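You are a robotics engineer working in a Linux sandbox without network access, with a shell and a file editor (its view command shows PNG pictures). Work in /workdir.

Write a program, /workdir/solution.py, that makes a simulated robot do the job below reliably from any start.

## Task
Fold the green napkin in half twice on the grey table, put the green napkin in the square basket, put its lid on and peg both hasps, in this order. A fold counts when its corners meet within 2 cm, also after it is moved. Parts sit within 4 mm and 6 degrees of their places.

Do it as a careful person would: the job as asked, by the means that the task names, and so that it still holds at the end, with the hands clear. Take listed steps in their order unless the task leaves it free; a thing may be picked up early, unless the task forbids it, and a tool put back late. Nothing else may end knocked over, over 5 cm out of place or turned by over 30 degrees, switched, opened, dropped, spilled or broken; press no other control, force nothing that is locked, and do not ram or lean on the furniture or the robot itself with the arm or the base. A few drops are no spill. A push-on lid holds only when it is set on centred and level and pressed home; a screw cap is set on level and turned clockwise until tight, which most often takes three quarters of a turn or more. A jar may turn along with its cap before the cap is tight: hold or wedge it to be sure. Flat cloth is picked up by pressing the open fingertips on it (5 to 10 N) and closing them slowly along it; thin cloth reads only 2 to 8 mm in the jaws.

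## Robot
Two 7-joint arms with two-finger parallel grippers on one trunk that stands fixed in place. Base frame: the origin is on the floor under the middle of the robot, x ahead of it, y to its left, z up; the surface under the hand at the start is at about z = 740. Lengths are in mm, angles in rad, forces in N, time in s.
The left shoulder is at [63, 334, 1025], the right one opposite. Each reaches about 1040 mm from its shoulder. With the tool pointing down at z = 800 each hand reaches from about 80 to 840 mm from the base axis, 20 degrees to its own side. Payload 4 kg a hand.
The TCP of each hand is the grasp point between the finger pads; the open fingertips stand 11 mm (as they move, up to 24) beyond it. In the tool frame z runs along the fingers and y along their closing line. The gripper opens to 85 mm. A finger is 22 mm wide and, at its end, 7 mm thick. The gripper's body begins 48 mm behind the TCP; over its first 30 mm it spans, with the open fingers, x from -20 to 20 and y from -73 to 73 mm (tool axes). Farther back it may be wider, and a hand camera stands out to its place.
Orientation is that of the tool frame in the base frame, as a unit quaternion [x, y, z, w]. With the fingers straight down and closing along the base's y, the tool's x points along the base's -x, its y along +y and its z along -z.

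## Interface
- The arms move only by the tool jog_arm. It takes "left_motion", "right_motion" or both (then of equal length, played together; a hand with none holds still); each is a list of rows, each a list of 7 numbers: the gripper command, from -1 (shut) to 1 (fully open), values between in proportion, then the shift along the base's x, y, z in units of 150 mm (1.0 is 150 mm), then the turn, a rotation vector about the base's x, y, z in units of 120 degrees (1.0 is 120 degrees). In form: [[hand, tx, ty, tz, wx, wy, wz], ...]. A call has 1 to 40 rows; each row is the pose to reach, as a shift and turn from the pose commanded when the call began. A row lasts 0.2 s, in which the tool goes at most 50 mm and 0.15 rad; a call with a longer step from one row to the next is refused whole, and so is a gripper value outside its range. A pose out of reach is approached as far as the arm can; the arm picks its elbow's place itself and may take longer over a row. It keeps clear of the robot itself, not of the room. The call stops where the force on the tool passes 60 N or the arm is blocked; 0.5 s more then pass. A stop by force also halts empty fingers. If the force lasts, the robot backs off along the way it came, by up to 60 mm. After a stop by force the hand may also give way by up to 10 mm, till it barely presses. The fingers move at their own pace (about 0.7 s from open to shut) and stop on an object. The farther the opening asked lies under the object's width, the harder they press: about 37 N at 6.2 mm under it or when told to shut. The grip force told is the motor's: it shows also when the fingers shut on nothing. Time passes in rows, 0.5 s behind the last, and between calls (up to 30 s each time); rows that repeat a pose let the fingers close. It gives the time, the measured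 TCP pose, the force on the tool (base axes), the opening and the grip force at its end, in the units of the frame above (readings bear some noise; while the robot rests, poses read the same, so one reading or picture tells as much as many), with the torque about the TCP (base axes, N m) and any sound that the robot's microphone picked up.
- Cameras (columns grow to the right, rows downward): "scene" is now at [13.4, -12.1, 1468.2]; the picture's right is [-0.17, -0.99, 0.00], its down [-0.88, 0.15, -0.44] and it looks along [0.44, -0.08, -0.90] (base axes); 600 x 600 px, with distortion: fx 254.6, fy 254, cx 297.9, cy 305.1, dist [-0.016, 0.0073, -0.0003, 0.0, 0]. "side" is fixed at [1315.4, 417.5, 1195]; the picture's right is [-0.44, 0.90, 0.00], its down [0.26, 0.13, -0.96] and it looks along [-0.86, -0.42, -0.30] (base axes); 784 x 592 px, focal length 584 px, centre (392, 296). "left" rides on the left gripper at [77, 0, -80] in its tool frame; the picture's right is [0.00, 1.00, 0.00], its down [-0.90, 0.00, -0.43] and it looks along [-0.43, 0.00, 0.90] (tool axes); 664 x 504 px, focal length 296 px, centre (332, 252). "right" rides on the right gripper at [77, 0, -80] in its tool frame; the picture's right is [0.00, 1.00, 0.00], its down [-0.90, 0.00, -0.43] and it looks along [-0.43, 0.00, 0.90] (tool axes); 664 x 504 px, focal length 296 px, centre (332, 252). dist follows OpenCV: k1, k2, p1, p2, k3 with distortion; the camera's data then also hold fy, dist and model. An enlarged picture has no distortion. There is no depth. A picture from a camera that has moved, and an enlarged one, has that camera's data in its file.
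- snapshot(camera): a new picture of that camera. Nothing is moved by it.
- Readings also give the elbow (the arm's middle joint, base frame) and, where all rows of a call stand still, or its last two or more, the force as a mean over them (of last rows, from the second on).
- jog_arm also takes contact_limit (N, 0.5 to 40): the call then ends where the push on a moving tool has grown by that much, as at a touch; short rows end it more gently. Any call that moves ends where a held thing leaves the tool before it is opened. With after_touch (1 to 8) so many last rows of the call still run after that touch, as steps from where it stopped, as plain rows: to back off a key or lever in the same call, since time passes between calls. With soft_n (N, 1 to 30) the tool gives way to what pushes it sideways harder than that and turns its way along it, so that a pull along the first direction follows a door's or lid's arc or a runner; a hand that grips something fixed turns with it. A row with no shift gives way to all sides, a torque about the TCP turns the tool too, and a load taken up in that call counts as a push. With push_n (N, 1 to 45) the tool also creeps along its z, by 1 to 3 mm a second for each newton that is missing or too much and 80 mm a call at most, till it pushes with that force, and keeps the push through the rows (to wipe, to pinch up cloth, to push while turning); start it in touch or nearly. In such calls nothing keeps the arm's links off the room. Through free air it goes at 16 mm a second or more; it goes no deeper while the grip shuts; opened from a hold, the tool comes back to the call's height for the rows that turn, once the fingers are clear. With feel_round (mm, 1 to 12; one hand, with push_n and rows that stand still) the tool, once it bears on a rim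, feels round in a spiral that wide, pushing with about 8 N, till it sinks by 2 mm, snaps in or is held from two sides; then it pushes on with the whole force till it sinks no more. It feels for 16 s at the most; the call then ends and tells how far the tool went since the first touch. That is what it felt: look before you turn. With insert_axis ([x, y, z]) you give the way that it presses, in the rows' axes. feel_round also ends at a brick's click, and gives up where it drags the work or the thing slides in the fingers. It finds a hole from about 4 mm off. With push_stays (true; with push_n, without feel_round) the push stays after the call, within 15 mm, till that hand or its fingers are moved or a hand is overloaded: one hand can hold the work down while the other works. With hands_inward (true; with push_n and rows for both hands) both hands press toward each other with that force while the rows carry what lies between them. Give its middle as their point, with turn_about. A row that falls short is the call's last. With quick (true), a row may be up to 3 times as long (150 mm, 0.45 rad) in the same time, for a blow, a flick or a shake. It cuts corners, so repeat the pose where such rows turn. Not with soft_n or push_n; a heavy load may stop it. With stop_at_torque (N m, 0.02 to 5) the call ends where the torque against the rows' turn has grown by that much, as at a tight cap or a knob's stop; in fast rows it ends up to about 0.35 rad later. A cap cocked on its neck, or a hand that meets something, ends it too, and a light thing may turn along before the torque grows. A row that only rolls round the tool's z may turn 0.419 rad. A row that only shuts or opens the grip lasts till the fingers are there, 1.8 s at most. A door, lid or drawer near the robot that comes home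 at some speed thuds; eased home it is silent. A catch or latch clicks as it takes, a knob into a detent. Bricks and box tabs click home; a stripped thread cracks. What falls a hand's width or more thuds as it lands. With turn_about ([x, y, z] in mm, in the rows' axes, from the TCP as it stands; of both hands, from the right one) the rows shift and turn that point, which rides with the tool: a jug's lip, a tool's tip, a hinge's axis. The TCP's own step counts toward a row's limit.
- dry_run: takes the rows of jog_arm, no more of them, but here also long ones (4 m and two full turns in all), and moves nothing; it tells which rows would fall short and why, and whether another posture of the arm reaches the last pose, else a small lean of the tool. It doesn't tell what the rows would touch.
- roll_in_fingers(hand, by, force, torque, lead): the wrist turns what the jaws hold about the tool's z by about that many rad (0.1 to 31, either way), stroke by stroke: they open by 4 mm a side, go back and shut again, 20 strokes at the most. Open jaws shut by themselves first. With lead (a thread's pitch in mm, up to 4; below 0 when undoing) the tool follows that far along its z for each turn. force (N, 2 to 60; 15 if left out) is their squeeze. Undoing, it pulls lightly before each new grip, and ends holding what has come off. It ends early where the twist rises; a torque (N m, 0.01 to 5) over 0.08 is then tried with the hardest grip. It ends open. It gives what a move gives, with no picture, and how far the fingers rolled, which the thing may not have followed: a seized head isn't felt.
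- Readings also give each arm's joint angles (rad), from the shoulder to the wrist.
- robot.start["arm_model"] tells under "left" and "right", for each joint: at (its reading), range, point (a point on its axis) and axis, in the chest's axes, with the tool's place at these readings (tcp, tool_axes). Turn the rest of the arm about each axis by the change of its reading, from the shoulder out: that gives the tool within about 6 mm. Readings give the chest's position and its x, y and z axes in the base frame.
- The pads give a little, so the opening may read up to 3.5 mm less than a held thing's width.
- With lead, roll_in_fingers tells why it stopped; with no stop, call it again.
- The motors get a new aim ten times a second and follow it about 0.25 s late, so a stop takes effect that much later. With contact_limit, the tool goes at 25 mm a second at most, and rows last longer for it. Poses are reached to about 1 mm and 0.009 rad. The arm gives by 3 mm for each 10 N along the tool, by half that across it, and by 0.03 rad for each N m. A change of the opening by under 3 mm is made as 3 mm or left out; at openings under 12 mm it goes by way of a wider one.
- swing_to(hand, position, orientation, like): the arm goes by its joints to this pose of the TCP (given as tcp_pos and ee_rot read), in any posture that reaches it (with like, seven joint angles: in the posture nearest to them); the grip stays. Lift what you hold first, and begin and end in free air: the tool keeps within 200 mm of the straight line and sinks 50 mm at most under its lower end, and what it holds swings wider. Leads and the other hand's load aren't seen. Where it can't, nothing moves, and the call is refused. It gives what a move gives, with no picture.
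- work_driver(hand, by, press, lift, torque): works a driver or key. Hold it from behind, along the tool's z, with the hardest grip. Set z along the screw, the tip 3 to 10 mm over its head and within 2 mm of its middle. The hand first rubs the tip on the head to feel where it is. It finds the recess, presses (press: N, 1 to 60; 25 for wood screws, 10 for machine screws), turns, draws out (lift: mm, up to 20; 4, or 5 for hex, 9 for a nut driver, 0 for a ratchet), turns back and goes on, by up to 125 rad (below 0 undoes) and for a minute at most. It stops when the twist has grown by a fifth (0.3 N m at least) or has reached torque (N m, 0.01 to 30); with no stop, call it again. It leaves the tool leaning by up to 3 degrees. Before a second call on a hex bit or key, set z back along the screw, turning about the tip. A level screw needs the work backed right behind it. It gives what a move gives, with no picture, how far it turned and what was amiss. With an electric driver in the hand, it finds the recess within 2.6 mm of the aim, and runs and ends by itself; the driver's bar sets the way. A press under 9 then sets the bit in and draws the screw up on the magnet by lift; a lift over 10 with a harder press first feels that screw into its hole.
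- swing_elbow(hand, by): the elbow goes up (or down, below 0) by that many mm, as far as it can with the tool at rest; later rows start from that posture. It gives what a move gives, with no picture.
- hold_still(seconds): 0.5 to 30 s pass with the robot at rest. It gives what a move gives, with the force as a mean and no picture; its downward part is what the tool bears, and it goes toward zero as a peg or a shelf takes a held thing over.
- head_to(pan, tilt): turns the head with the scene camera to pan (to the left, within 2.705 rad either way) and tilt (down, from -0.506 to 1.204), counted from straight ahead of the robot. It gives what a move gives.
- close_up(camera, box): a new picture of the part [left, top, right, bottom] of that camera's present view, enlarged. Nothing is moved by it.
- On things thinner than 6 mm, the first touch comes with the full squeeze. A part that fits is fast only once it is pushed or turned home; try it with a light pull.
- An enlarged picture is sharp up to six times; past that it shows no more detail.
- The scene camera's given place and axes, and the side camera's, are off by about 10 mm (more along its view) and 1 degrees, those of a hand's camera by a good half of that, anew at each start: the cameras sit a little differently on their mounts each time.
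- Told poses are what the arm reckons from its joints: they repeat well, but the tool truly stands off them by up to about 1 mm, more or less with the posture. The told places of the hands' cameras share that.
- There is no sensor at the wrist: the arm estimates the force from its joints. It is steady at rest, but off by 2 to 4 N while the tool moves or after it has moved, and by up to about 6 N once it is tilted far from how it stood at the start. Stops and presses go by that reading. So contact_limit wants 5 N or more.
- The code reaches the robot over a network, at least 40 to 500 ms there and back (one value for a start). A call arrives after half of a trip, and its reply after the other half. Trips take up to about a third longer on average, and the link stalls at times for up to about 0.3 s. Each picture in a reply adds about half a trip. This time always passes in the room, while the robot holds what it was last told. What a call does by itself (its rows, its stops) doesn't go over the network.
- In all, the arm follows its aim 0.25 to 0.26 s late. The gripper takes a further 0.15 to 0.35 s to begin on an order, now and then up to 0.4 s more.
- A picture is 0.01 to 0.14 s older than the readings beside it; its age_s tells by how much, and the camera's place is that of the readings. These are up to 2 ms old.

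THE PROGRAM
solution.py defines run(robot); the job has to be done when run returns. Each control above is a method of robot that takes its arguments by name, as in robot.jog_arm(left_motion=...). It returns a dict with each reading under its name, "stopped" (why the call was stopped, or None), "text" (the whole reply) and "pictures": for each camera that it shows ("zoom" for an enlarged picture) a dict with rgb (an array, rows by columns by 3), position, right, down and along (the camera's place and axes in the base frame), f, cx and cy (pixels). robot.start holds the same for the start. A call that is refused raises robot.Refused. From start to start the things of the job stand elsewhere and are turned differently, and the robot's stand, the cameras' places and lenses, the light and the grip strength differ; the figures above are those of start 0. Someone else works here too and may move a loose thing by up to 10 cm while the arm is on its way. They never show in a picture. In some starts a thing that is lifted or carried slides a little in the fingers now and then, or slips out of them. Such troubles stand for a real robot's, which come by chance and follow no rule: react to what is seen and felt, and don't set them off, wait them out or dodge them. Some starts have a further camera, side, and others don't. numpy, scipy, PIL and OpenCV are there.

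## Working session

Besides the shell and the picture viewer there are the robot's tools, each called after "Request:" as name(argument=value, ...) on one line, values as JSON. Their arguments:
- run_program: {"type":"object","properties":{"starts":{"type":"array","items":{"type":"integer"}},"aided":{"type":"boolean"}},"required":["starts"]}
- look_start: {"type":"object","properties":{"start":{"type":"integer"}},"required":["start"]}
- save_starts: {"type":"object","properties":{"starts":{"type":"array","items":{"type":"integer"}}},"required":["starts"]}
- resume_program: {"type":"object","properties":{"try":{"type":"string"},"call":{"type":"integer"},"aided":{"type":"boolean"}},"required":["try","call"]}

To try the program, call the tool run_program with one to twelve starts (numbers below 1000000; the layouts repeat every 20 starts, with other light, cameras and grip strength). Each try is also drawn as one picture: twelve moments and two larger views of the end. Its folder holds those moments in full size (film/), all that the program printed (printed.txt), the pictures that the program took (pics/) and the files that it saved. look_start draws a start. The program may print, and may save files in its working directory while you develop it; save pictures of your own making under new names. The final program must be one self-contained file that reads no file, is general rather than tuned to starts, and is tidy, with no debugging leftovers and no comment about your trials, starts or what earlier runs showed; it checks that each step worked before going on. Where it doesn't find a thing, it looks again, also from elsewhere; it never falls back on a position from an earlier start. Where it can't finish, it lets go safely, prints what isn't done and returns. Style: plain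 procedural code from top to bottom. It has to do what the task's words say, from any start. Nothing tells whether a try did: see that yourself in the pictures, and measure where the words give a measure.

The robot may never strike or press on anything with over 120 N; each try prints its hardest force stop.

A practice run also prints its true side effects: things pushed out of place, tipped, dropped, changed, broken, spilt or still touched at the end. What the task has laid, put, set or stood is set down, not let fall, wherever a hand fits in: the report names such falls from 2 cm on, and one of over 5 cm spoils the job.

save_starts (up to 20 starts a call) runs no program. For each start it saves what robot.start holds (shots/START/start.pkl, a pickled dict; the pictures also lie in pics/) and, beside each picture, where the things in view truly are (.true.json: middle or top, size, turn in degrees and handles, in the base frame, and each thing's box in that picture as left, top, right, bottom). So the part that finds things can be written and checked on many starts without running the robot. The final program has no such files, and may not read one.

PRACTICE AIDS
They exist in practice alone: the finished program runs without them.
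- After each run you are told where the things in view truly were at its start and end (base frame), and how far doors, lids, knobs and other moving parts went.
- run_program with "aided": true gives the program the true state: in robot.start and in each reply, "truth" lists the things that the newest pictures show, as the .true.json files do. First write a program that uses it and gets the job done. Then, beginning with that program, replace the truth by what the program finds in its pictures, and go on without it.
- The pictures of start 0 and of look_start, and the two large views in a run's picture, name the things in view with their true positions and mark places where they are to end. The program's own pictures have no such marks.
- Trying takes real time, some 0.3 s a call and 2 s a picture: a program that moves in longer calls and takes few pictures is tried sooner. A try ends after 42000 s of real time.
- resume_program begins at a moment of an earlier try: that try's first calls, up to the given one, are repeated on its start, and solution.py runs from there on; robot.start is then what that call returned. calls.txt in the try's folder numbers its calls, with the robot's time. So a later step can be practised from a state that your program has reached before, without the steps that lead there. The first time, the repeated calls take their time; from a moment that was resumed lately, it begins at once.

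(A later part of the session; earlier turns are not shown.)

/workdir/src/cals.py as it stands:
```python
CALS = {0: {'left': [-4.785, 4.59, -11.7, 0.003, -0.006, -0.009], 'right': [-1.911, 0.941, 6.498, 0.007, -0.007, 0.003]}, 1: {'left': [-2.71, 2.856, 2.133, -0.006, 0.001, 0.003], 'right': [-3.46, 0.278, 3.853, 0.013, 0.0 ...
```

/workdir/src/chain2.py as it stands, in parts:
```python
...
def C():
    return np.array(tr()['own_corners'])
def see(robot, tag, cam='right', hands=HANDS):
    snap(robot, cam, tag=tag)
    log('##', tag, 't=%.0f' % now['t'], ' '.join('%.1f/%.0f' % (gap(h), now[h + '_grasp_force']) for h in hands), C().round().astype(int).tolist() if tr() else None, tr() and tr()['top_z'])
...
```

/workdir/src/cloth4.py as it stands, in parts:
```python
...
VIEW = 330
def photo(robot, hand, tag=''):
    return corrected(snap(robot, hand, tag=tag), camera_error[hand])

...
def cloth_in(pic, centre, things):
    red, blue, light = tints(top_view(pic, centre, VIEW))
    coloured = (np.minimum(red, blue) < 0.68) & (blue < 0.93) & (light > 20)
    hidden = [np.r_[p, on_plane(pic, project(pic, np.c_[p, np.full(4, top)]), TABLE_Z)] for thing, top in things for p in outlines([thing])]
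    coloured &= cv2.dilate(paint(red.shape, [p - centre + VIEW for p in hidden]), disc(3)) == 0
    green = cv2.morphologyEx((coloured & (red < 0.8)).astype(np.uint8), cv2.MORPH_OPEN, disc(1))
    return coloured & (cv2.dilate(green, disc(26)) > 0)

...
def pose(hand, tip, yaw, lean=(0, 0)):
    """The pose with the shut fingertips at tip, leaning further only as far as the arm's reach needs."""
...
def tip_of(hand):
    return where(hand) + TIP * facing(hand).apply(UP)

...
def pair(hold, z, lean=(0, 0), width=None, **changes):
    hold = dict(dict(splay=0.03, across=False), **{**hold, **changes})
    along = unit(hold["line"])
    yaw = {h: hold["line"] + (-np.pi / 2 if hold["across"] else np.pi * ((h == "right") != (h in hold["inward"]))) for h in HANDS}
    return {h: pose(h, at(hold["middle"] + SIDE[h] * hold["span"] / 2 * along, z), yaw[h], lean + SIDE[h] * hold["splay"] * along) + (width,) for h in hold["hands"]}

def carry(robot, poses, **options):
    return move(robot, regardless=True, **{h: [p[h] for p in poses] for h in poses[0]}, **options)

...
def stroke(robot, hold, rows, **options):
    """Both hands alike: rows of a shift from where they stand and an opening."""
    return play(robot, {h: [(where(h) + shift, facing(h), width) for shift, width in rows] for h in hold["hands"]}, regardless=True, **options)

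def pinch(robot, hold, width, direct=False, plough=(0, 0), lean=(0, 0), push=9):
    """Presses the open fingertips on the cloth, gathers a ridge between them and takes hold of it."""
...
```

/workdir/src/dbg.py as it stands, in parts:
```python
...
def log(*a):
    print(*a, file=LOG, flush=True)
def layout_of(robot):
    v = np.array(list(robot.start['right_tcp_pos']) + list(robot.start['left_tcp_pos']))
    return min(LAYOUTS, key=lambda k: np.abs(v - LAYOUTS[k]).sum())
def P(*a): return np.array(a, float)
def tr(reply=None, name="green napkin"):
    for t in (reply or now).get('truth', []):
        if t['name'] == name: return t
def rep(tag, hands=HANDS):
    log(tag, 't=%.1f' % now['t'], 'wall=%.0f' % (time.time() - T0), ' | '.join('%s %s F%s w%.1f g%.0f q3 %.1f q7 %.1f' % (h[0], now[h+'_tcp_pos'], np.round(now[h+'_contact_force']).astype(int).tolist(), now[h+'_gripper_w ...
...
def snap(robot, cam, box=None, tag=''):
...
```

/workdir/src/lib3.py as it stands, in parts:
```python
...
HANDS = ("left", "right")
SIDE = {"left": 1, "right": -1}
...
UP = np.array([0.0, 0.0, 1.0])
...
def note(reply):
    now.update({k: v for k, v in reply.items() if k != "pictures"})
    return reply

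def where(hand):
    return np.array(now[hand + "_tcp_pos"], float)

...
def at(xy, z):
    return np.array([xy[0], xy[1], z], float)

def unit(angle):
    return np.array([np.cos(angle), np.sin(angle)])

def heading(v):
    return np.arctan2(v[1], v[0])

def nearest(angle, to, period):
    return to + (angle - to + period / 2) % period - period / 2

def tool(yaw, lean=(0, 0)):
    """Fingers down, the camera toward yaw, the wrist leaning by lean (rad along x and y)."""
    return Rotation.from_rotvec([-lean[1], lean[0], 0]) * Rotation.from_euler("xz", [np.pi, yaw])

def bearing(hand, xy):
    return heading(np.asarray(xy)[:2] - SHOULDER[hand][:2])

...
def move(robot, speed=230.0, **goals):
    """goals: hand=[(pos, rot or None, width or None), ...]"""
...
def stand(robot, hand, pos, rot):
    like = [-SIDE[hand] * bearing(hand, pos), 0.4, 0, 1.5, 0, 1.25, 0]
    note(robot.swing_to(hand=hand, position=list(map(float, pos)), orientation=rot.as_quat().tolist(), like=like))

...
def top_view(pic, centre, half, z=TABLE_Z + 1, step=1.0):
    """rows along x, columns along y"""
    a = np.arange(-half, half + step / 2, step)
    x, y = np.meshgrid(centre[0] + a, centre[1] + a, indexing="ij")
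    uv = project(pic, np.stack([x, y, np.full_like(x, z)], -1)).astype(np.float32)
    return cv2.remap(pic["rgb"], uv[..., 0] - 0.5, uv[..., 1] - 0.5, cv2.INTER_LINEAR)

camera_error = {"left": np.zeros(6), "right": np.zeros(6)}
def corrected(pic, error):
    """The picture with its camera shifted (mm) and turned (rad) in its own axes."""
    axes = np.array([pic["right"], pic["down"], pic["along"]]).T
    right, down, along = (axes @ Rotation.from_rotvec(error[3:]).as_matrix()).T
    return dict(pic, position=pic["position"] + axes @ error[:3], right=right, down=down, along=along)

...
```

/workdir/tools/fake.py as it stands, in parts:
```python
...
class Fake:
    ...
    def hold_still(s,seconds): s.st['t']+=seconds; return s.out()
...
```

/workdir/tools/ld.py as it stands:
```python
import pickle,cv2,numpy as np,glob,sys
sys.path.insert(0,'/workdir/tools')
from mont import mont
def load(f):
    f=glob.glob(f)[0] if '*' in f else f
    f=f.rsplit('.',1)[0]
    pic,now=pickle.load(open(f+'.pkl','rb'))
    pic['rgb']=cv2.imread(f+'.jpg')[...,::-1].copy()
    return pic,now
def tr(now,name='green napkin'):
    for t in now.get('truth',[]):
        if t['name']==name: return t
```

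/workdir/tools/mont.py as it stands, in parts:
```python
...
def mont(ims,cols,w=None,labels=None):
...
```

View /workdir/v/a.png

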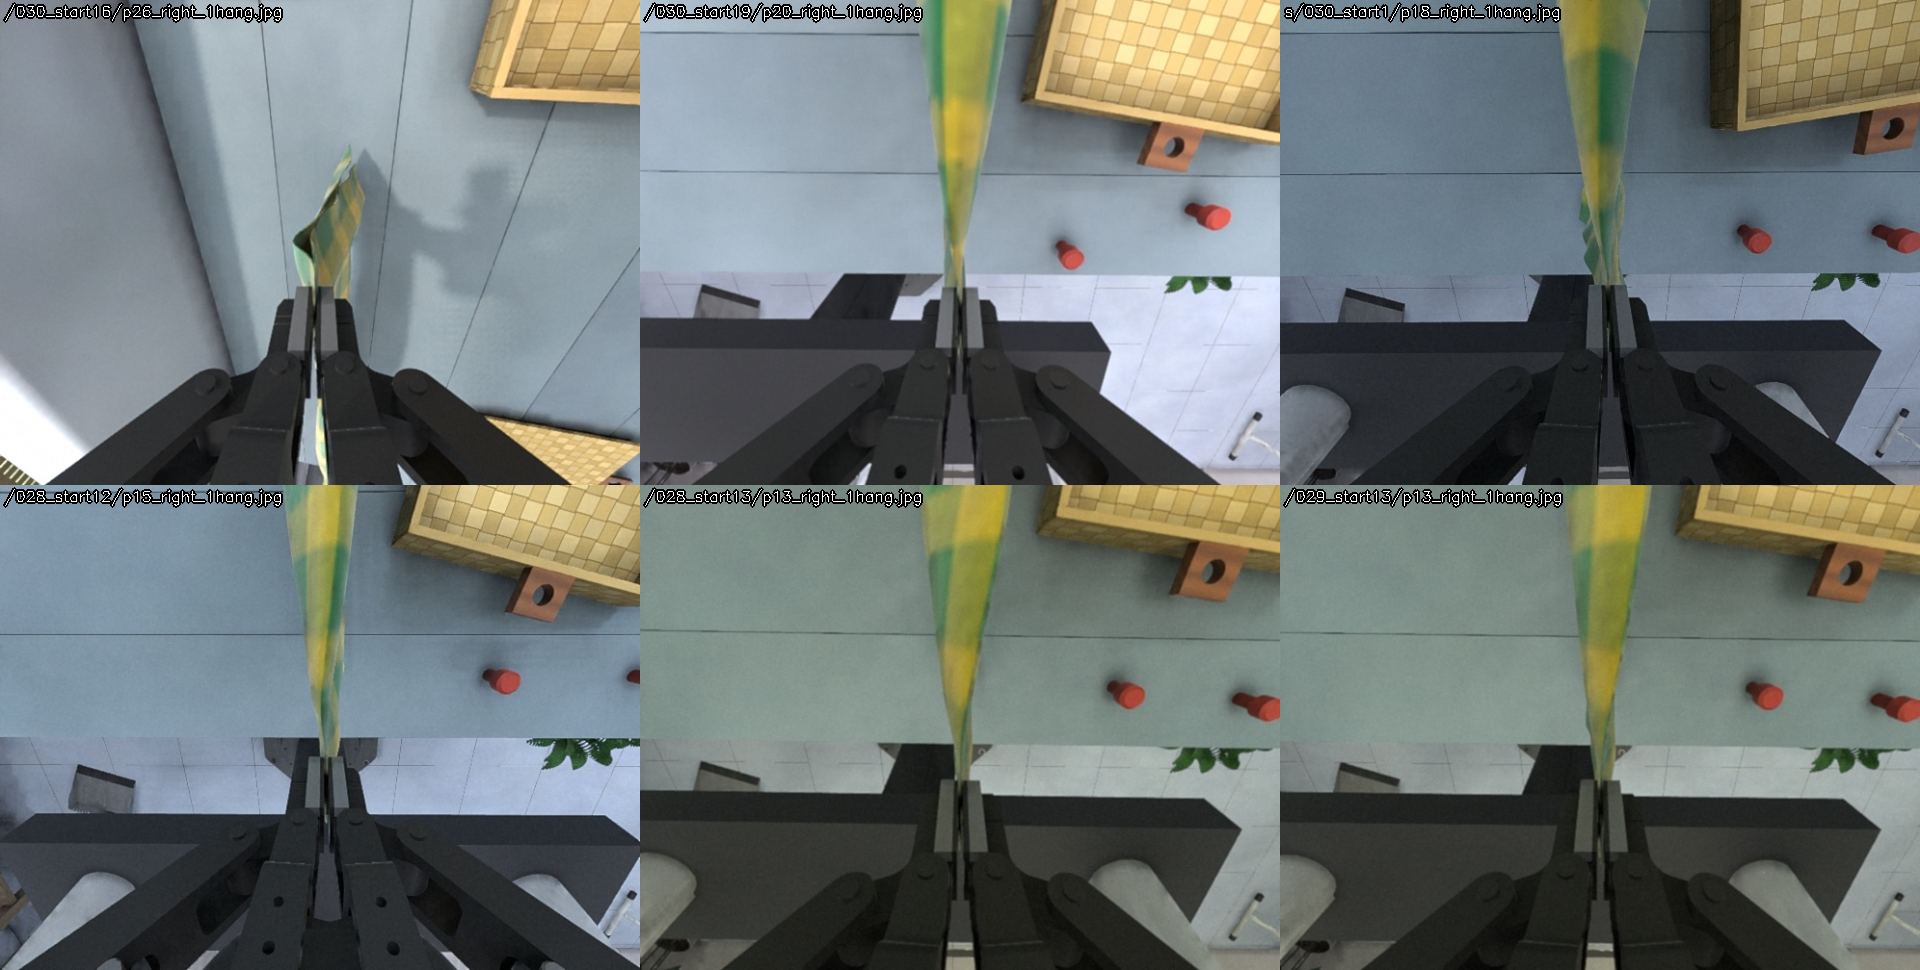

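```bash
cd /workdir && cat > src/exp17.py <<'E'
def unroll(robot, hand, spot, way, length, push, tag):
    yaw = nearest(way + np.pi / 2, bearing(hand, spot) + SIDE[hand] * np.pi / 2, np.pi)
    move(robot, **{hand: [pose(hand, at(spot, z), yaw) + (0,) for z in (800, 744)]})
    hold = dict(hands=(hand,))
    steps = np.r_[0, 0, 0, np.linspace(0, length, 8), length]
    stroke(robot, hold, [(at(s * unit(way), 0), 0) for s in steps], push_n=push); rep('dragged', (hand,))
    see(robot, tag + 'in', hand)
    stroke(robot, hold, [(at(-s * unit(way), 0), 0) for s in steps[3:]], push_n=push)
    move(robot, **{hand: [(where(hand) + 40 * UP,), (at(spot + (0, 10), 900), tool(np.pi / 2), 50)]})
def run(robot):
    note(robot.start); k = layout_of(robot); v = STARTS.index(k)
    for h in HANDS: camera_error[h] = np.array(CALS[k][h])
    for h in HANDS: stand(robot, h, P(480, SIDE[h] * 300, 1090), tool(0, (-0.2, 0)))
    snap(robot, 'left'); c = C()[3, :2]
    move(robot, left=[(at(c + (0, 10), 900), tool(np.pi / 2), 50)])
    for n in range(2):
        pic = photo(robot, 'left', 'ear'); c = C()[3, :2]
        mask = cloth_in(pic, c, [])
        if mask[VIEW - 14:VIEW + 15, VIEW - 14:VIEW + 15].mean() < 0.5: return
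        pts = np.argwhere(mask) - VIEW; pts = pts[np.linalg.norm(pts, axis=1) < 55]
        way = heading(pts.mean(0))
        offset, push = [(10, 6), (14, 6), (7, 4), (10, 9)][(v + n) % 4]
        log('TRY', offset, push, way)
        unroll(robot, 'left', c + offset * unit(way), way, 45, push, 'X')
    photo(robot, 'left', 'ear')
STARTS = [0, 4, 6, 13, 9, 19, 10, 12, 16, 3, 1, 8]
E
cat src/lib3.py src/dbg.py src/cloth4.py src/cals.py src/chain2.py src/exp17.py > solution.py; python -c "import solution" ; rm -f log.txt
```

```text
(no output)
```

Request:
run_program(starts=[0,4,6,13,9,19,10,12], aided=true)

```text
start 0: the program ran to its end; ended at 40 s after 17 calls; force stops 0; side effects: none; picture: runs/031_start0/film.png
truly, at the start (base frame, mm): green napkin middle [549.0, -29.0, 759.0], its own corners [[519.0, -17.0, 741.0], [460.0, -105.0, 741.0], [591.0, -159.0, 741.0], [664.0, 84.0, 741.0]], 33% lying open; grey table top [635.0, -140.0, 740.0], turned -90.0 degrees; square basket top [550.0, -334.0, 745.0], turned -77.0 degrees; plaited basket middle [550.0, -334.0, 770.0], turned -77.0 degrees; plaited lid middle [472.0, 316.0, 759.0], turned -21.0 degrees; basket peg middle [317.0, -258.0, 760.0], turned -106.0 degrees; basket peg middle [328.0, -425.0, 760.0], turned -88.0 degrees; folded blue t-shirt middle [481.0, -605.0, 771.0], turned -89.0 degrees; folded blue t-shirt middle [480.0, -613.0, 750.0], turned -91.0 degrees
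truly, at the end (base frame, mm): green napkin middle [550.0, -29.0, 758.0], its own corners [[518.0, -17.0, 741.0], [460.0, -105.0, 741.0], [591.0, -159.0, 741.0], [668.0, 81.0, 741.0]], 34% lying open; grey table top [635.0, -140.0, 740.0], turned -90.0 degrees; square basket top [550.0, -334.0, 745.0], turned -77.0 degrees; plaited basket middle [550.0, -334.0, 770.0], turned -77.0 degrees; plaited lid middle [472.0, 316.0, 759.0], turned -21.0 degrees; basket peg middle [317.0, -258.0, 760.0], turned -106.0 degrees; basket peg middle [328.0, -425.0, 760.0], turned -88.0 degrees; folded blue t-shirt middle [481.0, -605.0, 771.0], turned -89.0 degrees

start 4: the program ran to its end; ended at 40 s after 17 calls; force stops 0; side effects: none; picture: runs/031_start4/film.png
truly, at the start (base frame, mm): green napkin middle [530.0, -9.0, 758.0], its own corners [[501.0, 0.0, 741.0], [434.0, -81.0, 741.0], [612.0, -126.0, 741.0], [640.0, 124.0, 741.0]], 37% lying open; grey table top [635.0, -90.0, 740.0], turned -90.0 degrees; square basket top [572.0, -274.0, 745.0], turned -7.0 degrees; plaited basket middle [572.0, -274.0, 770.0], turned -7.0 degrees; plaited lid middle [464.0, 422.0, 759.0], turned -149.0 degrees; basket peg middle [333.0, -222.0, 760.0], turned -105.0 degrees; basket peg middle [326.0, -348.0, 760.0], turned -72.0 degrees; folded blue t-shirt middle [481.0, -555.0, 771.0], turned -89.0 degrees; folded blue t-shirt middle [480.0, -563.0, 750.0], turned -91.0 degrees
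truly, at the end (base frame, mm): green napkin middle [530.0, -9.0, 758.0], its own corners [[501.0, 0.0, 741.0], [434.0, -81.0, 741.0], [612.0, -126.0, 741.0], [638.0, 121.0, 741.0]], 38% lying open; grey table top [635.0, -90.0, 740.0], turned -90.0 degrees; square basket top [572.0, -274.0, 745.0], turned -7.0 degrees; plaited basket middle [572.0, -274.0, 770.0], turned -7.0 degrees; plaited lid middle [464.0, 422.0, 759.0], turned -149.0 degrees; basket peg middle [333.0, -222.0, 760.0], turned -105.0 degrees; basket peg middle [326.0, -348.0, 760.0], turned -72.0 degrees; folded blue t-shirt middle [481.0, -555.0, 771.0], turned -89.0 degrees; folded blue t-shirt middle [480.0, -563.0, 750.0], turned -91.0 degrees

start 6: the program ran to its end; ended at 45 s after 17 calls; force stops 0; side effects: none; picture: runs/031_start6/film.png
truly, at the start (base frame, mm): green napkin middle [450.0, -59.0, 759.0], its own corners [[432.0, -29.0, 741.0], [350.0, -119.0, 741.0], [485.0, -195.0, 741.0], [565.0, 42.0, 741.0]], 35% lying open; grey table top [585.0, -140.0, 740.0], turned -90.0 degrees; square basket top [506.0, -314.0, 745.0], turned -84.0 degrees; plaited basket middle [506.0, -314.0, 770.0], turned -84.0 degrees; plaited lid middle [436.0, 302.0, 759.0], turned 58.0 degrees; basket peg middle [306.0, -303.0, 760.0], turned -115.0 degrees; basket peg middle [287.0, -444.0, 760.0], turned -89.0 degrees; folded blue t-shirt middle [431.0, -605.0, 771.0], turned -89.0 degrees; folded blue t-shirt middle [430.0, -613.0, 750.0], turned -91.0 degrees
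truly, at the end (base frame, mm): green napkin middle [449.0, -58.0, 758.0], its own corners [[431.0, -29.0, 741.0], [350.0, -119.0, 741.0], [485.0, -196.0, 741.0], [564.0, 41.0, 741.0]], 36% lying open; grey table top [585.0, -140.0, 740.0], turned -90.0 degrees; square basket top [506.0, -314.0, 745.0], turned -84.0 degrees; plaited basket middle [506.0, -314.0, 770.0], turned -84.0 degrees; plaited lid middle [436.0, 302.0, 759.0], turned 58.0 degrees; basket peg middle [306.0, -303.0, 760.0], turned -115.0 degrees; basket peg middle [287.0, -444.0, 760.0], turned -89.0 degrees; folded blue t-shirt middle [431.0, -605.0, 771.0], turned -89.0 degrees

start 13: the program ran to its end; ended at 47 s after 17 calls; force stops 0; side effects: none; picture: runs/031_start13/film.png
truly, at the start (base frame, mm): green napkin middle [541.0, 16.0, 758.0], its own corners [[506.0, 38.0, 741.0], [433.0, -15.0, 741.0], [618.0, -83.0, 741.0], [617.0, 119.0, 741.0]], 34% lying open; grey table top [635.0, -90.0, 740.0], turned -90.0 degrees; square basket top [584.0, -287.0, 745.0], turned -97.0 degrees; plaited basket middle [584.0, -287.0, 770.0], turned -97.0 degrees; plaited lid middle [496.0, 360.0, 759.0], turned -18.0 degrees; basket peg middle [350.0, -252.0, 760.0], turned -83.0 degrees; basket peg middle [339.0, -385.0, 760.0], turned -94.0 degrees; folded blue t-shirt middle [481.0, -555.0, 771.0], turned -89.0 degrees; folded blue t-shirt middle [480.0, -563.0, 750.0], turned -91.0 degrees
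truly, at the end (base frame, mm): green napkin middle [542.0, 15.0, 758.0], its own corners [[506.0, 38.0, 741.0], [433.0, -15.0, 741.0], [618.0, -83.0, 741.0], [621.0, 115.0, 741.0]], 33% lying open; grey table top [635.0, -90.0, 740.0], turned -90.0 degrees; square basket top [584.0, -287.0, 745.0], turned -97.0 degrees; plaited basket middle [584.0, -287.0, 770.0], turned -97.0 degrees; plaited lid middle [496.0, 360.0, 759.0], turned -18.0 degrees; basket peg middle [350.0, -252.0, 760.0], turned -83.0 degrees; basket peg middle [339.0, -385.0, 760.0], turned -94.0 degrees; folded blue t-shirt middle [481.0, -555.0, 771.0], turned -89.0 degrees; folded blue t-shirt middle [480.0, -563.0, 750.0], turned -91.0 degrees

start 9: the program ran to its end; ended at 45 s after 17 calls; force stops 0; side effects: none; picture: runs/031_start9/film.png
truly, at the start (base frame, mm): green napkin middle [568.0, 9.0, 759.0], its own corners [[525.0, 31.0, 741.0], [459.0, -59.0, 749.0], [600.0, -146.0, 741.0], [663.0, 107.0, 741.0]], 34% lying open; grey table top [635.0, -90.0, 740.0], turned -90.0 degrees; square basket top [577.0, -287.0, 745.0], turned -87.0 degrees; plaited basket middle [577.0, -287.0, 770.0], turned -87.0 degrees; plaited lid middle [487.0, 410.0, 759.0], turned -106.0 degrees; basket peg middle [343.0, -225.0, 760.0], turned -59.0 degrees; basket peg middle [358.0, -392.0, 760.0], turned -69.0 degrees; folded blue t-shirt middle [481.0, -555.0, 771.0], turned -89.0 degrees; folded blue t-shirt middle [480.0, -563.0, 750.0], turned -91.0 degrees
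truly, at the end (base frame, mm): green napkin middle [568.0, 8.0, 758.0], its own corners [[525.0, 31.0, 741.0], [459.0, -59.0, 749.0], [600.0, -146.0, 741.0], [666.0, 103.0, 741.0]], 34% lying open; grey table top [635.0, -90.0, 740.0], turned -90.0 degrees; square basket top [577.0, -287.0, 745.0], turned -87.0 degrees; plaited basket middle [577.0, -287.0, 770.0], turned -87.0 degrees; plaited lid middle [487.0, 410.0, 759.0], turned -106.0 degrees; basket peg middle [343.0, -225.0, 760.0], turned -59.0 degrees; basket peg middle [358.0, -392.0, 760.0], turned -69.0 degrees; folded blue t-shirt middle [481.0, -555.0, 771.0], turned -89.0 degrees; folded blue t-shirt middle [480.0, -563.0, 750.0], turned -91.0 degrees

start 19: the program ran to its end; ended at 49 s after 17 calls; force stops 0; side effects: none; picture: runs/031_start19/film.png
truly, at the start (base frame, mm): green napkin middle [567.0, -49.0, 757.0], its own corners [[529.0, -41.0, 741.0], [466.0, -95.0, 741.0], [631.0, -156.0, 741.0], [656.0, 64.0, 741.0]], 35% lying open; grey table top [635.0, -240.0, 740.0], turned -90.0 degrees; square basket top [564.0, -446.0, 745.0], turned -98.0 degrees; plaited basket middle [564.0, -446.0, 770.0], turned -98.0 degrees; plaited lid middle [487.0, 236.0, 759.0], turned -71.0 degrees; basket peg middle [319.0, -372.0, 760.0], turned -88.0 degrees; basket peg middle [364.0, -504.0, 760.0], turned -86.0 degrees; folded blue t-shirt middle [481.0, -705.0, 771.0], turned -89.0 degrees; folded blue t-shirt middle [480.0, -713.0, 750.0], turned -91.0 degrees
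truly, at the end (base frame, mm): green napkin middle [566.0, -48.0, 756.0], its own corners [[525.0, -43.0, 741.0], [466.0, -95.0, 741.0], [631.0, -156.0, 741.0], [655.0, 80.0, 741.0]], 35% lying open; grey table top [635.0, -240.0, 740.0], turned -90.0 degrees; square basket top [564.0, -446.0, 745.0], turned -98.0 degrees; plaited basket middle [564.0, -446.0, 770.0], turned -98.0 degrees; plaited lid middle [487.0, 236.0, 759.0], turned -71.0 degrees; basket peg middle [319.0, -372.0, 760.0], turned -88.0 degrees; basket peg middle [364.0, -504.0, 760.0], turned -86.0 degrees

start 10: the program ran to its end; ended at 44 s after 17 calls; force stops 0; side effects: none; picture: runs/031_start10/film.png
truly, at the start (base frame, mm): green napkin middle [570.0, 10.0, 757.0], its own corners [[535.0, 23.0, 741.0], [485.0, -81.0, 741.0], [668.0, -80.0, 741.0], [624.0, 110.0, 741.0]], 32% lying open; grey table top [635.0, -140.0, 740.0], turned -90.0 degrees; square basket top [564.0, -326.0, 745.0], turned -78.0 degrees; plaited basket middle [564.0, -326.0, 770.0], turned -78.0 degrees; plaited lid middle [449.0, 349.0, 759.0], turned 176.0 degrees; basket peg middle [340.0, -286.0, 760.0], turned -101.0 degrees; basket peg middle [325.0, -434.0, 760.0], turned -101.0 degrees; folded blue t-shirt middle [481.0, -605.0, 771.0], turned -89.0 degrees; folded blue t-shirt middle [480.0, -613.0, 750.0], turned -91.0 degrees
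truly, at the end (base frame, mm): green napkin middle [570.0, 9.0, 755.0], its own corners [[534.0, 22.0, 741.0], [485.0, -81.0, 741.0], [668.0, -79.0, 741.0], [624.0, 111.0, 741.0]], 34% lying open; grey table top [635.0, -140.0, 740.0], turned -90.0 degrees; square basket top [564.0, -326.0, 745.0], turned -78.0 degrees; plaited basket middle [564.0, -326.0, 770.0], turned -78.0 degrees; plaited lid middle [449.0, 349.0, 759.0], turned 176.0 degrees; basket peg middle [340.0, -286.0, 760.0], turned -101.0 degrees; basket peg middle [325.0, -434.0, 760.0], turned -101.0 degrees; folded blue t-shirt middle [481.0, -605.0, 771.0], turned -89.0 degrees

start 12: the program ran to its end; ended at 48 s after 17 calls; force stops 0; side effects: none; picture: runs/031_start12/film.png
truly, at the start (base frame, mm): green napkin middle [551.0, 123.0, 760.0], its own corners [[523.0, 160.0, 741.0], [444.0, 95.0, 741.0], [570.0, -26.0, 741.0], [627.0, 196.0, 741.0]], 31% lying open; grey table top [685.0, -40.0, 740.0], turned -90.0 degrees; square basket top [615.0, -208.0, 745.0], turned -103.0 degrees; plaited basket middle [615.0, -208.0, 770.0], turned -103.0 degrees; plaited lid middle [530.0, 414.0, 759.0], turned 172.0 degrees; basket peg middle [407.0, -184.0, 760.0], turned -91.0 degrees; basket peg middle [406.0, -340.0, 760.0], turned -95.0 degrees; folded blue t-shirt middle [531.0, -505.0, 771.0], turned -89.0 degrees; folded blue t-shirt middle [530.0, -513.0, 750.0], turned -91.0 degrees
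truly, at the end (base frame, mm): green napkin middle [554.0, 124.0, 758.0], its own corners [[523.0, 159.0, 741.0], [444.0, 95.0, 741.0], [565.0, -29.0, 741.0], [639.0, 216.0, 741.0]], 33% lying open; grey table top [685.0, -40.0, 740.0], turned -90.0 degrees; square basket top [615.0, -208.0, 745.0], turned -103.0 degrees; plaited basket middle [615.0, -208.0, 770.0], turned -103.0 degrees; plaited lid middle [530.0, 414.0, 759.0], turned 172.0 degrees; basket peg middle [407.0, -184.0, 760.0], turned -91.0 degrees; basket peg middle [406.0, -340.0, 760.0], turned -95.0 degrees; folded blue t-shirt middle [531.0, -505.0, 771.0], turned -89.0 degrees; folded blue t-shirt middle [530.0, -513.0, 750.0], turned -91.0 degrees
```

```bash
cd /workdir; cat > tools/ear3.py <<'E'
import sys,glob,re,os
sys.path.insert(0,'/workdir/tools')
from sv import *
exec(open('/workdir/src/cals.py').read())
run=sys.argv[1]; ims=[];labs=[]
for s in sys.argv[2:]:
    d=f'/workdir/runs/{run}_start{s}'; E={h:np.array(v) for h,v in CALS[int(s)%20].items()}
    fs=sorted(glob.glob(d+'/p*_left_ear.jpg')+glob.glob(d+'/p*_left_X*.jpg'),key=lambda f:int(re.search(r'/p(\d+)_',f)[1]))[:5]
    for f in fs:
        pl,nl=load(f); t=tr(nl); c=np.array(t['own_corners'][3],float)
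        v=top_view(corrected(pl,E['left']),c[:2],60,step=0.5)[::-1,::-1,::-1].copy(); cv2.circle(v,(119,119),3,(0,0,255),-1)
        ims.append(v); labs.append('%s %s %s'%(s,os.path.basename(f)[9:-4],(c-(0,0,740)).astype(int).tolist()))
    while len(ims)%5: ims.append(ims[0]*0); labs.append('')
cv2.imwrite('/workdir/v/a.png',mont(ims,10,192,labs))
E
python tools/ear3.py 031 0 4 6 13 9 19 10 12; grep -h -E "TRY|dragged" runs/031_start{0,4,6,13}/log.txt
```

```text
TRY 10 6 -2.230935496746782
dragged t=24.6 wall=97 l [632.3, 42.1, 765.1] F[1, -1, 5] w0.0 g30 q3 0.3 q7 -2.8
TRY 14 6 -2.251731839229599
dragged t=35.0 wall=185 l [631.4, 37.5, 765.1] F[1, -3, 6] w0.0 g29 q3 0.3 q7 -2.7
TRY 14 6 -2.0923948391532727
dragged t=24.6 wall=99 l [613.1, 74.3, 765.1] F[1, 1, 7] w0.0 g20 q3 0.4 q7 -2.8
TRY 7 4 -2.109789738019603
dragged t=35.2 wall=184 l [613.8, 78.5, 765.3] F[3, 0, 3] w0.0 g22 q3 0.4 q7 -2.8
TRY 7 4 -1.8604403528309985
dragged t=25.3 wall=114 l [550.5, -6.6, 765.1] F[0, 1, 5] w0.0 g35 q3 -0.3 q7 -0.5
TRY 10 9 -1.9188011862897376
dragged t=38.8 wall=220 l [548.2, -8.7, 765.0] F[1, 4, 10] w0.0 g35 q3 -0.2 q7 -0.4
TRY 10 9 -1.5639637691309443
dragged t=27.2 wall=114 l [619.9, 65.7, 765.5] F[-1, 4, 10] w0.0 g21 q3 -0.2 q7 -0.6
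TRY 10 6 -1.5576419826689658
dragged t=40.4 wall=227 l [621.3, 63.2, 765.4] F[-2, 4, 7] w0.0 g21 q3 -0.2 q7 -0.6
```

View /workdir/v/a.png

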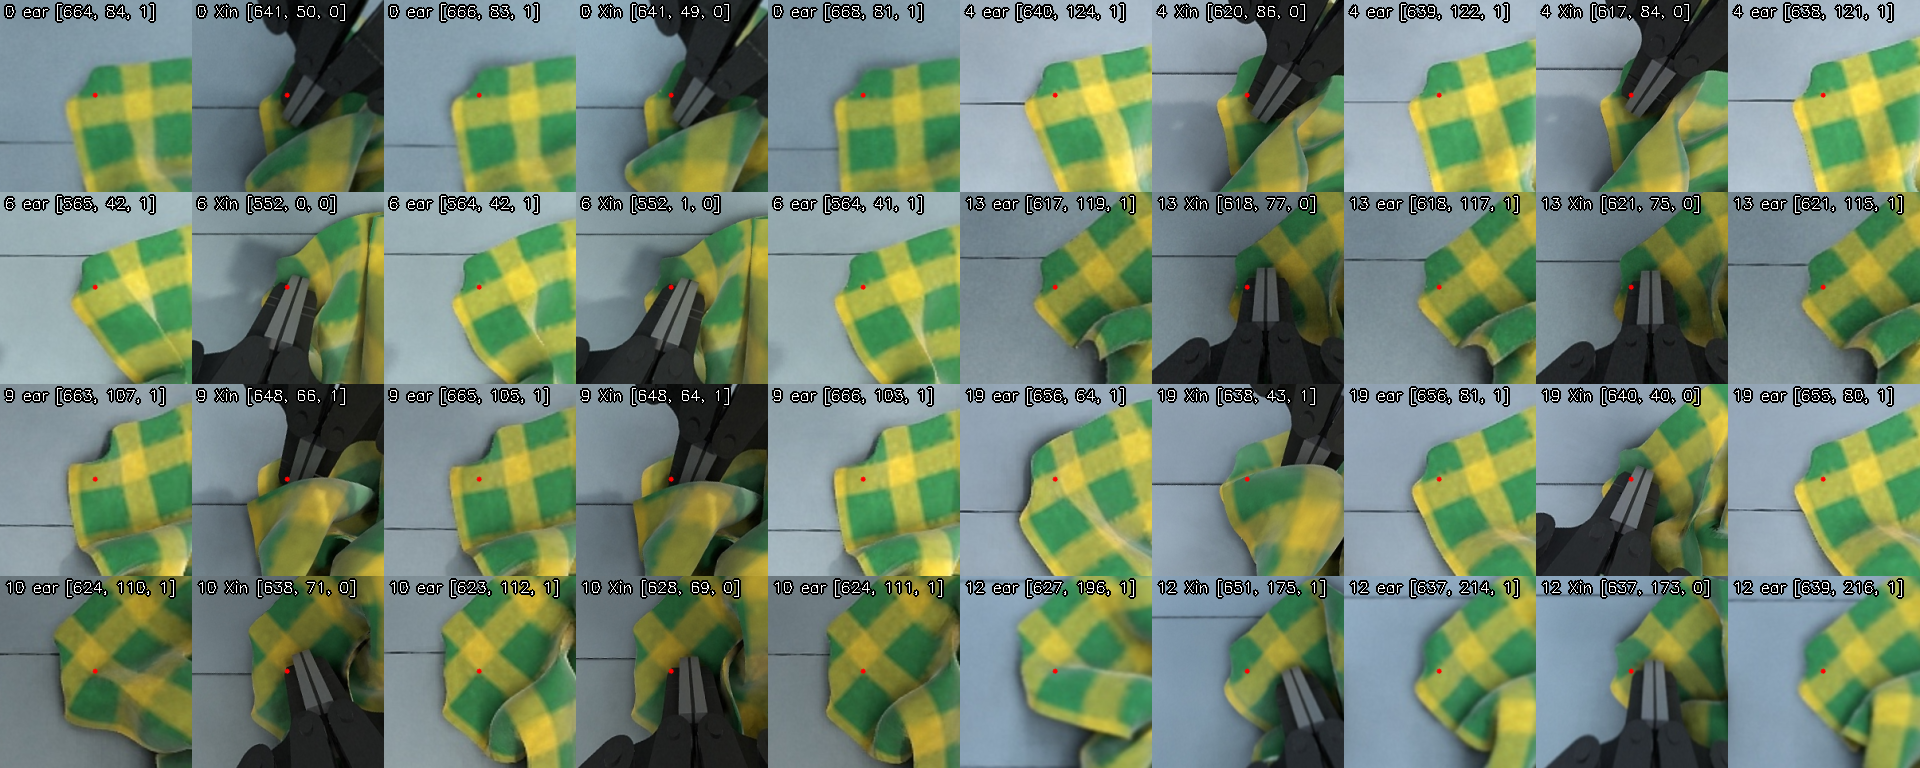

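```bash
cd /workdir && cat > src/exp18.py <<'E'
def run(robot):
    note(robot.start)
    rng = np.random.default_rng(int(abs(robot.start['pictures']['scene']['position'][0]) * 1000))
    for h in HANDS: stand(robot, h, P(480, SIDE[h] * 300, 1090), tool(0, (-0.2, 0)))
    snap(robot, 'left'); c = C()[3, :2]
    move(robot, left=[(at(c + (0, 10), 900), tool(np.pi / 2), 50)])
    for v in rng.permutation(5)[:4]:
        pic = photo(robot, 'left', 'ear'); c = C()[3, :2]
        mask = cloth_in(pic, c, [])
        if mask[VIEW - 14:VIEW + 15, VIEW - 14:VIEW + 15].mean() < 0.45: return
        pts = np.argwhere(mask) - VIEW; pts = pts[np.linalg.norm(pts, axis=1) < 55]
        way = heading(pts.mean(0)); tip = c - 25 * unit(way)
        e1, e2 = unit(way + np.pi / 4), unit(way - np.pi / 4)
        spot, line, width = [(tip + 50 * e1 + 13 * e2, way - np.pi / 4, 40), (tip + 70 * e1 + 13 * e2, way - np.pi / 4, 50), (tip + 58 * unit(way), way + np.pi / 2, 40),
                             (tip + 55 * unit(way), way, 44), (tip + 72 * unit(way), way + np.pi / 2, 44)][v]
        log('TRY', v, way)
        hold = dict(middle=spot, span=0, line=nearest(line, bearing('left', spot) + 1.2, np.pi), inward=(), hands=('left',), splay=0)
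        pinch(robot, hold, width, direct=True)
        carry(robot, [pair(hold, 790)]); note(robot.hold_still(seconds=0.5)); see(robot, 'X%d' % v, 'left'); log('air', (C()[3] - tip_of('left')).round(), np.linalg.norm(C()[3] - tip_of('left')).round())
        carry(robot, [pair(hold, 745)])
        stroke(robot, hold, [(0 * UP, w) for w in (0, 0, 0, 14, 23, 32, width, width)], push_n=6)
        move(robot, left=[(where('left') + 40 * UP,), (at(c + (0, 10), 900), tool(np.pi / 2), 50)])
    photo(robot, 'left', 'ear')
E
cat src/lib3.py src/dbg.py src/cloth4.py src/cals.py src/chain2.py src/exp18.py > solution.py; python -c "import solution" ; rm -f log.txt
```

```text
(no output)
```

Request:
run_program(starts=[0,4,6,13,26,33,46,53], aided=true)

```text
start 0: the program ran to its end; ended at 87 s after 41 calls; force stops 0; side effects: none; picture: runs/032_start0/film.png
truly, at the start (base frame, mm): green napkin middle [549.0, -29.0, 759.0], its own corners [[519.0, -17.0, 741.0], [460.0, -105.0, 741.0], [591.0, -159.0, 741.0], [664.0, 84.0, 741.0]], 33% lying open; grey table top [635.0, -140.0, 740.0], turned -90.0 degrees; square basket top [550.0, -334.0, 745.0], turned -77.0 degrees; plaited basket middle [550.0, -334.0, 770.0], turned -77.0 degrees; plaited lid middle [472.0, 316.0, 759.0], turned -21.0 degrees; basket peg middle [317.0, -258.0, 760.0], turned -106.0 degrees; basket peg middle [328.0, -425.0, 760.0], turned -88.0 degrees; folded blue t-shirt middle [481.0, -605.0, 771.0], turned -89.0 degrees; folded blue t-shirt middle [480.0, -613.0, 750.0], turned -91.0 degrees
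truly, at the end (base frame, mm): green napkin middle [556.0, -25.0, 758.0], its own corners [[519.0, -17.0, 741.0], [459.0, -103.0, 742.0], [615.0, -163.0, 741.0], [682.0, 103.0, 741.0]], 37% lying open; grey table top [635.0, -140.0, 740.0], turned -90.0 degrees; square basket top [550.0, -334.0, 745.0], turned -77.0 degrees; plaited basket middle [550.0, -334.0, 770.0], turned -77.0 degrees; plaited lid middle [472.0, 316.0, 759.0], turned -21.0 degrees; basket peg middle [317.0, -258.0, 760.0], turned -106.0 degrees; basket peg middle [328.0, -425.0, 760.0], turned -88.0 degrees; folded blue t-shirt middle [481.0, -605.0, 771.0], turned -89.0 degrees

start 4: the program ran to its end; ended at 97 s after 41 calls; force stops 0; side effects: none; picture: runs/032_start4/film.png
truly, at the start (base frame, mm): green napkin middle [530.0, -9.0, 758.0], its own corners [[501.0, 0.0, 741.0], [434.0, -81.0, 741.0], [612.0, -126.0, 741.0], [640.0, 124.0, 741.0]], 37% lying open; grey table top [635.0, -90.0, 740.0], turned -90.0 degrees; square basket top [572.0, -274.0, 745.0], turned -7.0 degrees; plaited basket middle [572.0, -274.0, 770.0], turned -7.0 degrees; plaited lid middle [464.0, 422.0, 759.0], turned -149.0 degrees; basket peg middle [333.0, -222.0, 760.0], turned -105.0 degrees; basket peg middle [326.0, -348.0, 760.0], turned -72.0 degrees; folded blue t-shirt middle [481.0, -555.0, 771.0], turned -89.0 degrees; folded blue t-shirt middle [480.0, -563.0, 750.0], turned -91.0 degrees
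truly, at the end (base frame, mm): green napkin middle [542.0, -2.0, 757.0], its own corners [[502.0, -5.0, 741.0], [433.0, -69.0, 741.0], [639.0, -101.0, 741.0], [633.0, 122.0, 741.0]], 37% lying open; grey table top [635.0, -90.0, 740.0], turned -90.0 degrees; square basket top [572.0, -274.0, 745.0], turned -7.0 degrees; plaited basket middle [572.0, -274.0, 770.0], turned -7.0 degrees; plaited lid middle [464.0, 422.0, 759.0], turned -149.0 degrees; basket peg middle [333.0, -222.0, 760.0], turned -105.0 degrees; basket peg middle [326.0, -348.0, 760.0], turned -72.0 degrees; folded blue t-shirt middle [481.0, -555.0, 771.0], turned -89.0 degrees; folded blue t-shirt middle [480.0, -563.0, 750.0], turned -91.0 degrees

start 6: the program ran to its end; ended at 98 s after 41 calls; force stops 0; side effects: none; picture: runs/032_start6/film.png
truly, at the start (base frame, mm): green napkin middle [450.0, -59.0, 759.0], its own corners [[432.0, -29.0, 741.0], [350.0, -119.0, 741.0], [485.0, -195.0, 741.0], [565.0, 42.0, 741.0]], 35% lying open; grey table top [585.0, -140.0, 740.0], turned -90.0 degrees; square basket top [506.0, -314.0, 745.0], turned -84.0 degrees; plaited basket middle [506.0, -314.0, 770.0], turned -84.0 degrees; plaited lid middle [436.0, 302.0, 759.0], turned 58.0 degrees; basket peg middle [306.0, -303.0, 760.0], turned -115.0 degrees; basket peg middle [287.0, -444.0, 760.0], turned -89.0 degrees; folded blue t-shirt middle [431.0, -605.0, 771.0], turned -89.0 degrees; folded blue t-shirt middle [430.0, -613.0, 750.0], turned -91.0 degrees
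truly, at the end (base frame, mm): green napkin middle [462.0, -44.0, 754.0], its own corners [[433.0, -26.0, 742.0], [350.0, -118.0, 741.0], [517.0, -194.0, 742.0], [573.0, 44.0, 741.0]], 35% lying open; grey table top [585.0, -140.0, 740.0], turned -90.0 degrees; square basket top [506.0, -314.0, 745.0], turned -84.0 degrees; plaited basket middle [506.0, -314.0, 770.0], turned -84.0 degrees; plaited lid middle [436.0, 302.0, 759.0], turned 58.0 degrees; basket peg middle [306.0, -303.0, 760.0], turned -115.0 degrees; basket peg middle [287.0, -444.0, 760.0], turned -89.0 degrees; folded blue t-shirt middle [431.0, -605.0, 771.0], turned -89.0 degrees

start 13: the program ran to its end; ended at 90 s after 32 calls; force stops 0; side effects: none; picture: runs/032_start13/film.png
truly, at the start (base frame, mm): green napkin middle [541.0, 16.0, 758.0], its own corners [[506.0, 38.0, 741.0], [433.0, -15.0, 741.0], [618.0, -83.0, 741.0], [617.0, 119.0, 741.0]], 34% lying open; grey table top [635.0, -90.0, 740.0], turned -90.0 degrees; square basket top [584.0, -287.0, 745.0], turned -97.0 degrees; plaited basket middle [584.0, -287.0, 770.0], turned -97.0 degrees; plaited lid middle [496.0, 360.0, 759.0], turned -18.0 degrees; basket peg middle [350.0, -252.0, 760.0], turned -83.0 degrees; basket peg middle [339.0, -385.0, 760.0], turned -94.0 degrees; folded blue t-shirt middle [481.0, -555.0, 771.0], turned -89.0 degrees; folded blue t-shirt middle [480.0, -563.0, 750.0], turned -91.0 degrees
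truly, at the end (base frame, mm): green napkin middle [542.0, 22.0, 755.0], its own corners [[504.0, 36.0, 741.0], [432.0, -16.0, 741.0], [627.0, -79.0, 741.0], [651.0, 117.0, 741.0]], 33% lying open; grey table top [635.0, -90.0, 740.0], turned -90.0 degrees; square basket top [584.0, -287.0, 745.0], turned -97.0 degrees; plaited basket middle [584.0, -287.0, 770.0], turned -97.0 degrees; plaited lid middle [496.0, 360.0, 759.0], turned -18.0 degrees; basket peg middle [350.0, -252.0, 760.0], turned -83.0 degrees; basket peg middle [339.0, -385.0, 760.0], turned -94.0 degrees; folded blue t-shirt middle [481.0, -555.0, 771.0], turned -89.0 degrees; folded blue t-shirt middle [480.0, -563.0, 750.0], turned -91.0 degrees

start 26: the program ran to its end; ended at 100 s after 41 calls; force stops 0; side effects: none; picture: runs/032_start26/film.png
truly, at the start (base frame, mm): green napkin middle [450.0, -59.0, 759.0], its own corners [[432.0, -29.0, 741.0], [350.0, -119.0, 741.0], [485.0, -195.0, 741.0], [565.0, 41.0, 741.0]], 35% lying open; grey table top [585.0, -140.0, 740.0], turned -90.0 degrees; square basket top [506.0, -315.0, 745.0], turned -84.0 degrees; plaited basket middle [506.0, -315.0, 770.0], turned -84.0 degrees; plaited lid middle [436.0, 302.0, 759.0], turned 58.0 degrees; basket peg middle [306.0, -303.0, 760.0], turned -115.0 degrees; basket peg middle [287.0, -444.0, 760.0], turned -89.0 degrees; folded blue t-shirt middle [431.0, -605.0, 771.0], turned -89.0 degrees; folded blue t-shirt middle [430.0, -613.0, 750.0], turned -91.0 degrees
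truly, at the end (base frame, mm): green napkin middle [458.0, -47.0, 754.0], its own corners [[433.0, -27.0, 741.0], [351.0, -120.0, 741.0], [498.0, -196.0, 747.0], [567.0, 20.0, 741.0]], 34% lying open; grey table top [585.0, -140.0, 740.0], turned -90.0 degrees; square basket top [506.0, -315.0, 745.0], turned -84.0 degrees; plaited basket middle [506.0, -315.0, 770.0], turned -84.0 degrees; plaited lid middle [436.0, 302.0, 759.0], turned 58.0 degrees; basket peg middle [306.0, -303.0, 760.0], turned -115.0 degrees; basket peg middle [287.0, -444.0, 760.0], turned -89.0 degrees; folded blue t-shirt middle [431.0, -605.0, 771.0], turned -89.0 degrees

start 33: the program ran to its end; ended at 99 s after 41 calls; force stops 0; side effects: none; picture: runs/032_start33/film.png
truly, at the start (base frame, mm): green napkin middle [541.0, 16.0, 758.0], its own corners [[506.0, 38.0, 741.0], [433.0, -15.0, 741.0], [618.0, -83.0, 741.0], [617.0, 119.0, 741.0]], 34% lying open; grey table top [635.0, -90.0, 740.0], turned -90.0 degrees; square basket top [584.0, -287.0, 745.0], turned -97.0 degrees; plaited basket middle [584.0, -287.0, 770.0], turned -97.0 degrees; plaited lid middle [496.0, 360.0, 759.0], turned -18.0 degrees; basket peg middle [350.0, -252.0, 760.0], turned -83.0 degrees; basket peg middle [339.0, -385.0, 760.0], turned -94.0 degrees; folded blue t-shirt middle [481.0, -555.0, 771.0], turned -89.0 degrees; folded blue t-shirt middle [480.0, -563.0, 750.0], turned -91.0 degrees
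truly, at the end (base frame, mm): green napkin middle [558.0, 26.0, 756.0], its own corners [[507.0, 38.0, 741.0], [434.0, -9.0, 741.0], [653.0, -63.0, 741.0], [635.0, 96.0, 741.0]], 34% lying open; grey table top [635.0, -90.0, 740.0], turned -90.0 degrees; square basket top [584.0, -287.0, 745.0], turned -97.0 degrees; plaited basket middle [584.0, -287.0, 770.0], turned -97.0 degrees; plaited lid middle [496.0, 360.0, 759.0], turned -18.0 degrees; basket peg middle [350.0, -252.0, 760.0], turned -83.0 degrees; basket peg middle [339.0, -385.0, 760.0], turned -94.0 degrees; folded blue t-shirt middle [481.0, -555.0, 771.0], turned -89.0 degrees; folded blue t-shirt middle [480.0, -563.0, 750.0], turned -91.0 degrees

start 46: the program ran to its end; ended at 35 s after 14 calls; force stops 0; side effects: none; picture: runs/032_start46/film.png
truly, at the start (base frame, mm): green napkin middle [450.0, -59.0, 759.0], its own corners [[432.0, -29.0, 741.0], [350.0, -119.0, 741.0], [485.0, -195.0, 741.0], [565.0, 41.0, 741.0]], 35% lying open; grey table top [585.0, -140.0, 740.0], turned -90.0 degrees; square basket top [506.0, -315.0, 745.0], turned -84.0 degrees; plaited basket middle [506.0, -315.0, 770.0], turned -84.0 degrees; plaited lid middle [436.0, 302.0, 759.0], turned 58.0 degrees; basket peg middle [306.0, -303.0, 760.0], turned -115.0 degrees; basket peg middle [287.0, -444.0, 760.0], turned -89.0 degrees; folded blue t-shirt middle [431.0, -605.0, 771.0], turned -89.0 degrees; folded blue t-shirt middle [430.0, -613.0, 750.0], turned -91.0 degrees
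truly, at the end (base frame, mm): green napkin middle [448.0, -56.0, 758.0], its own corners [[430.0, -28.0, 741.0], [350.0, -121.0, 741.0], [485.0, -198.0, 741.0], [562.0, 62.0, 741.0]], 35% lying open; grey table top [585.0, -140.0, 740.0], turned -90.0 degrees; square basket top [506.0, -315.0, 745.0], turned -84.0 degrees; plaited basket middle [506.0, -315.0, 770.0], turned -84.0 degrees; plaited lid middle [436.0, 302.0, 759.0], turned 58.0 degrees; basket peg middle [306.0, -303.0, 760.0], turned -115.0 degrees; basket peg middle [287.0, -444.0, 760.0], turned -89.0 degrees; folded blue t-shirt middle [431.0, -605.0, 771.0], turned -89.0 degrees

start 53: the program ran to its end; ended at 96 s after 41 calls; force stops 0; side effects: none; picture: runs/032_start53/film.png
truly, at the start (base frame, mm): green napkin middle [541.0, 16.0, 758.0], its own corners [[506.0, 38.0, 741.0], [433.0, -15.0, 741.0], [618.0, -83.0, 741.0], [617.0, 119.0, 741.0]], 34% lying open; grey table top [635.0, -90.0, 740.0], turned -90.0 degrees; square basket top [584.0, -287.0, 745.0], turned -97.0 degrees; plaited basket middle [584.0, -287.0, 770.0], turned -97.0 degrees; plaited lid middle [496.0, 360.0, 759.0], turned -18.0 degrees; basket peg middle [350.0, -252.0, 760.0], turned -83.0 degrees; basket peg middle [339.0, -385.0, 760.0], turned -94.0 degrees; folded blue t-shirt middle [481.0, -555.0, 771.0], turned -89.0 degrees; folded blue t-shirt middle [480.0, -563.0, 750.0], turned -91.0 degrees
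truly, at the end (base frame, mm): green napkin middle [543.0, 28.0, 756.0], its own corners [[503.0, 39.0, 741.0], [433.0, -16.0, 741.0], [639.0, -59.0, 741.0], [603.0, 140.0, 740.0]], 35% lying open; grey table top [635.0, -90.0, 740.0], turned -90.0 degrees; square basket top [584.0, -287.0, 745.0], turned -97.0 degrees; plaited basket middle [584.0, -287.0, 770.0], turned -97.0 degrees; plaited lid middle [496.0, 360.0, 759.0], turned -18.0 degrees; basket peg middle [350.0, -252.0, 760.0], turned -83.0 degrees; basket peg middle [339.0, -385.0, 760.0], turned -94.0 degrees; folded blue t-shirt middle [481.0, -555.0, 771.0], turned -89.0 degrees; folded blue t-shirt middle [480.0, -563.0, 750.0], turned -91.0 degrees
```

```bash
cd /workdir; cat > tools/ear3.py <<'E'
import sys,glob,re,os
sys.path.insert(0,'/workdir/tools')
from sv import *
run=sys.argv[1]; ims=[];labs=[]
for s in sys.argv[2:]:
    d=f'/workdir/runs/{run}_start{s}'
    fs=sorted(glob.glob(d+'/p*_left_ear.jpg')+glob.glob(d+'/p*_left_X*.jpg'),key=lambda f:int(re.search(r'/p(\d+)_',f)[1]))[:9]
    for f in fs:
        pl,nl=load(f); t=tr(nl); c=np.array(t['own_corners'][3],float)
        v=top_view(pl,c[:2],55,z=c[2],step=0.5)[::-1,::-1,::-1].copy(); cv2.circle(v,(110,110),3,(0,0,255),-1)
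        ims.append(v); labs.append('%s %s %s'%(s,os.path.basename(f)[9:-4],(c-(0,0,740)).astype(int).tolist()))
    while len(ims)%9: ims.append(ims[0]*0); labs.append('')
cv2.imwrite('/workdir/v/a.png',mont(ims,9,200,labs))
E
python tools/ear3.py 032 0 4 6 13 26 33 46 53
```

```text
(no output)
```

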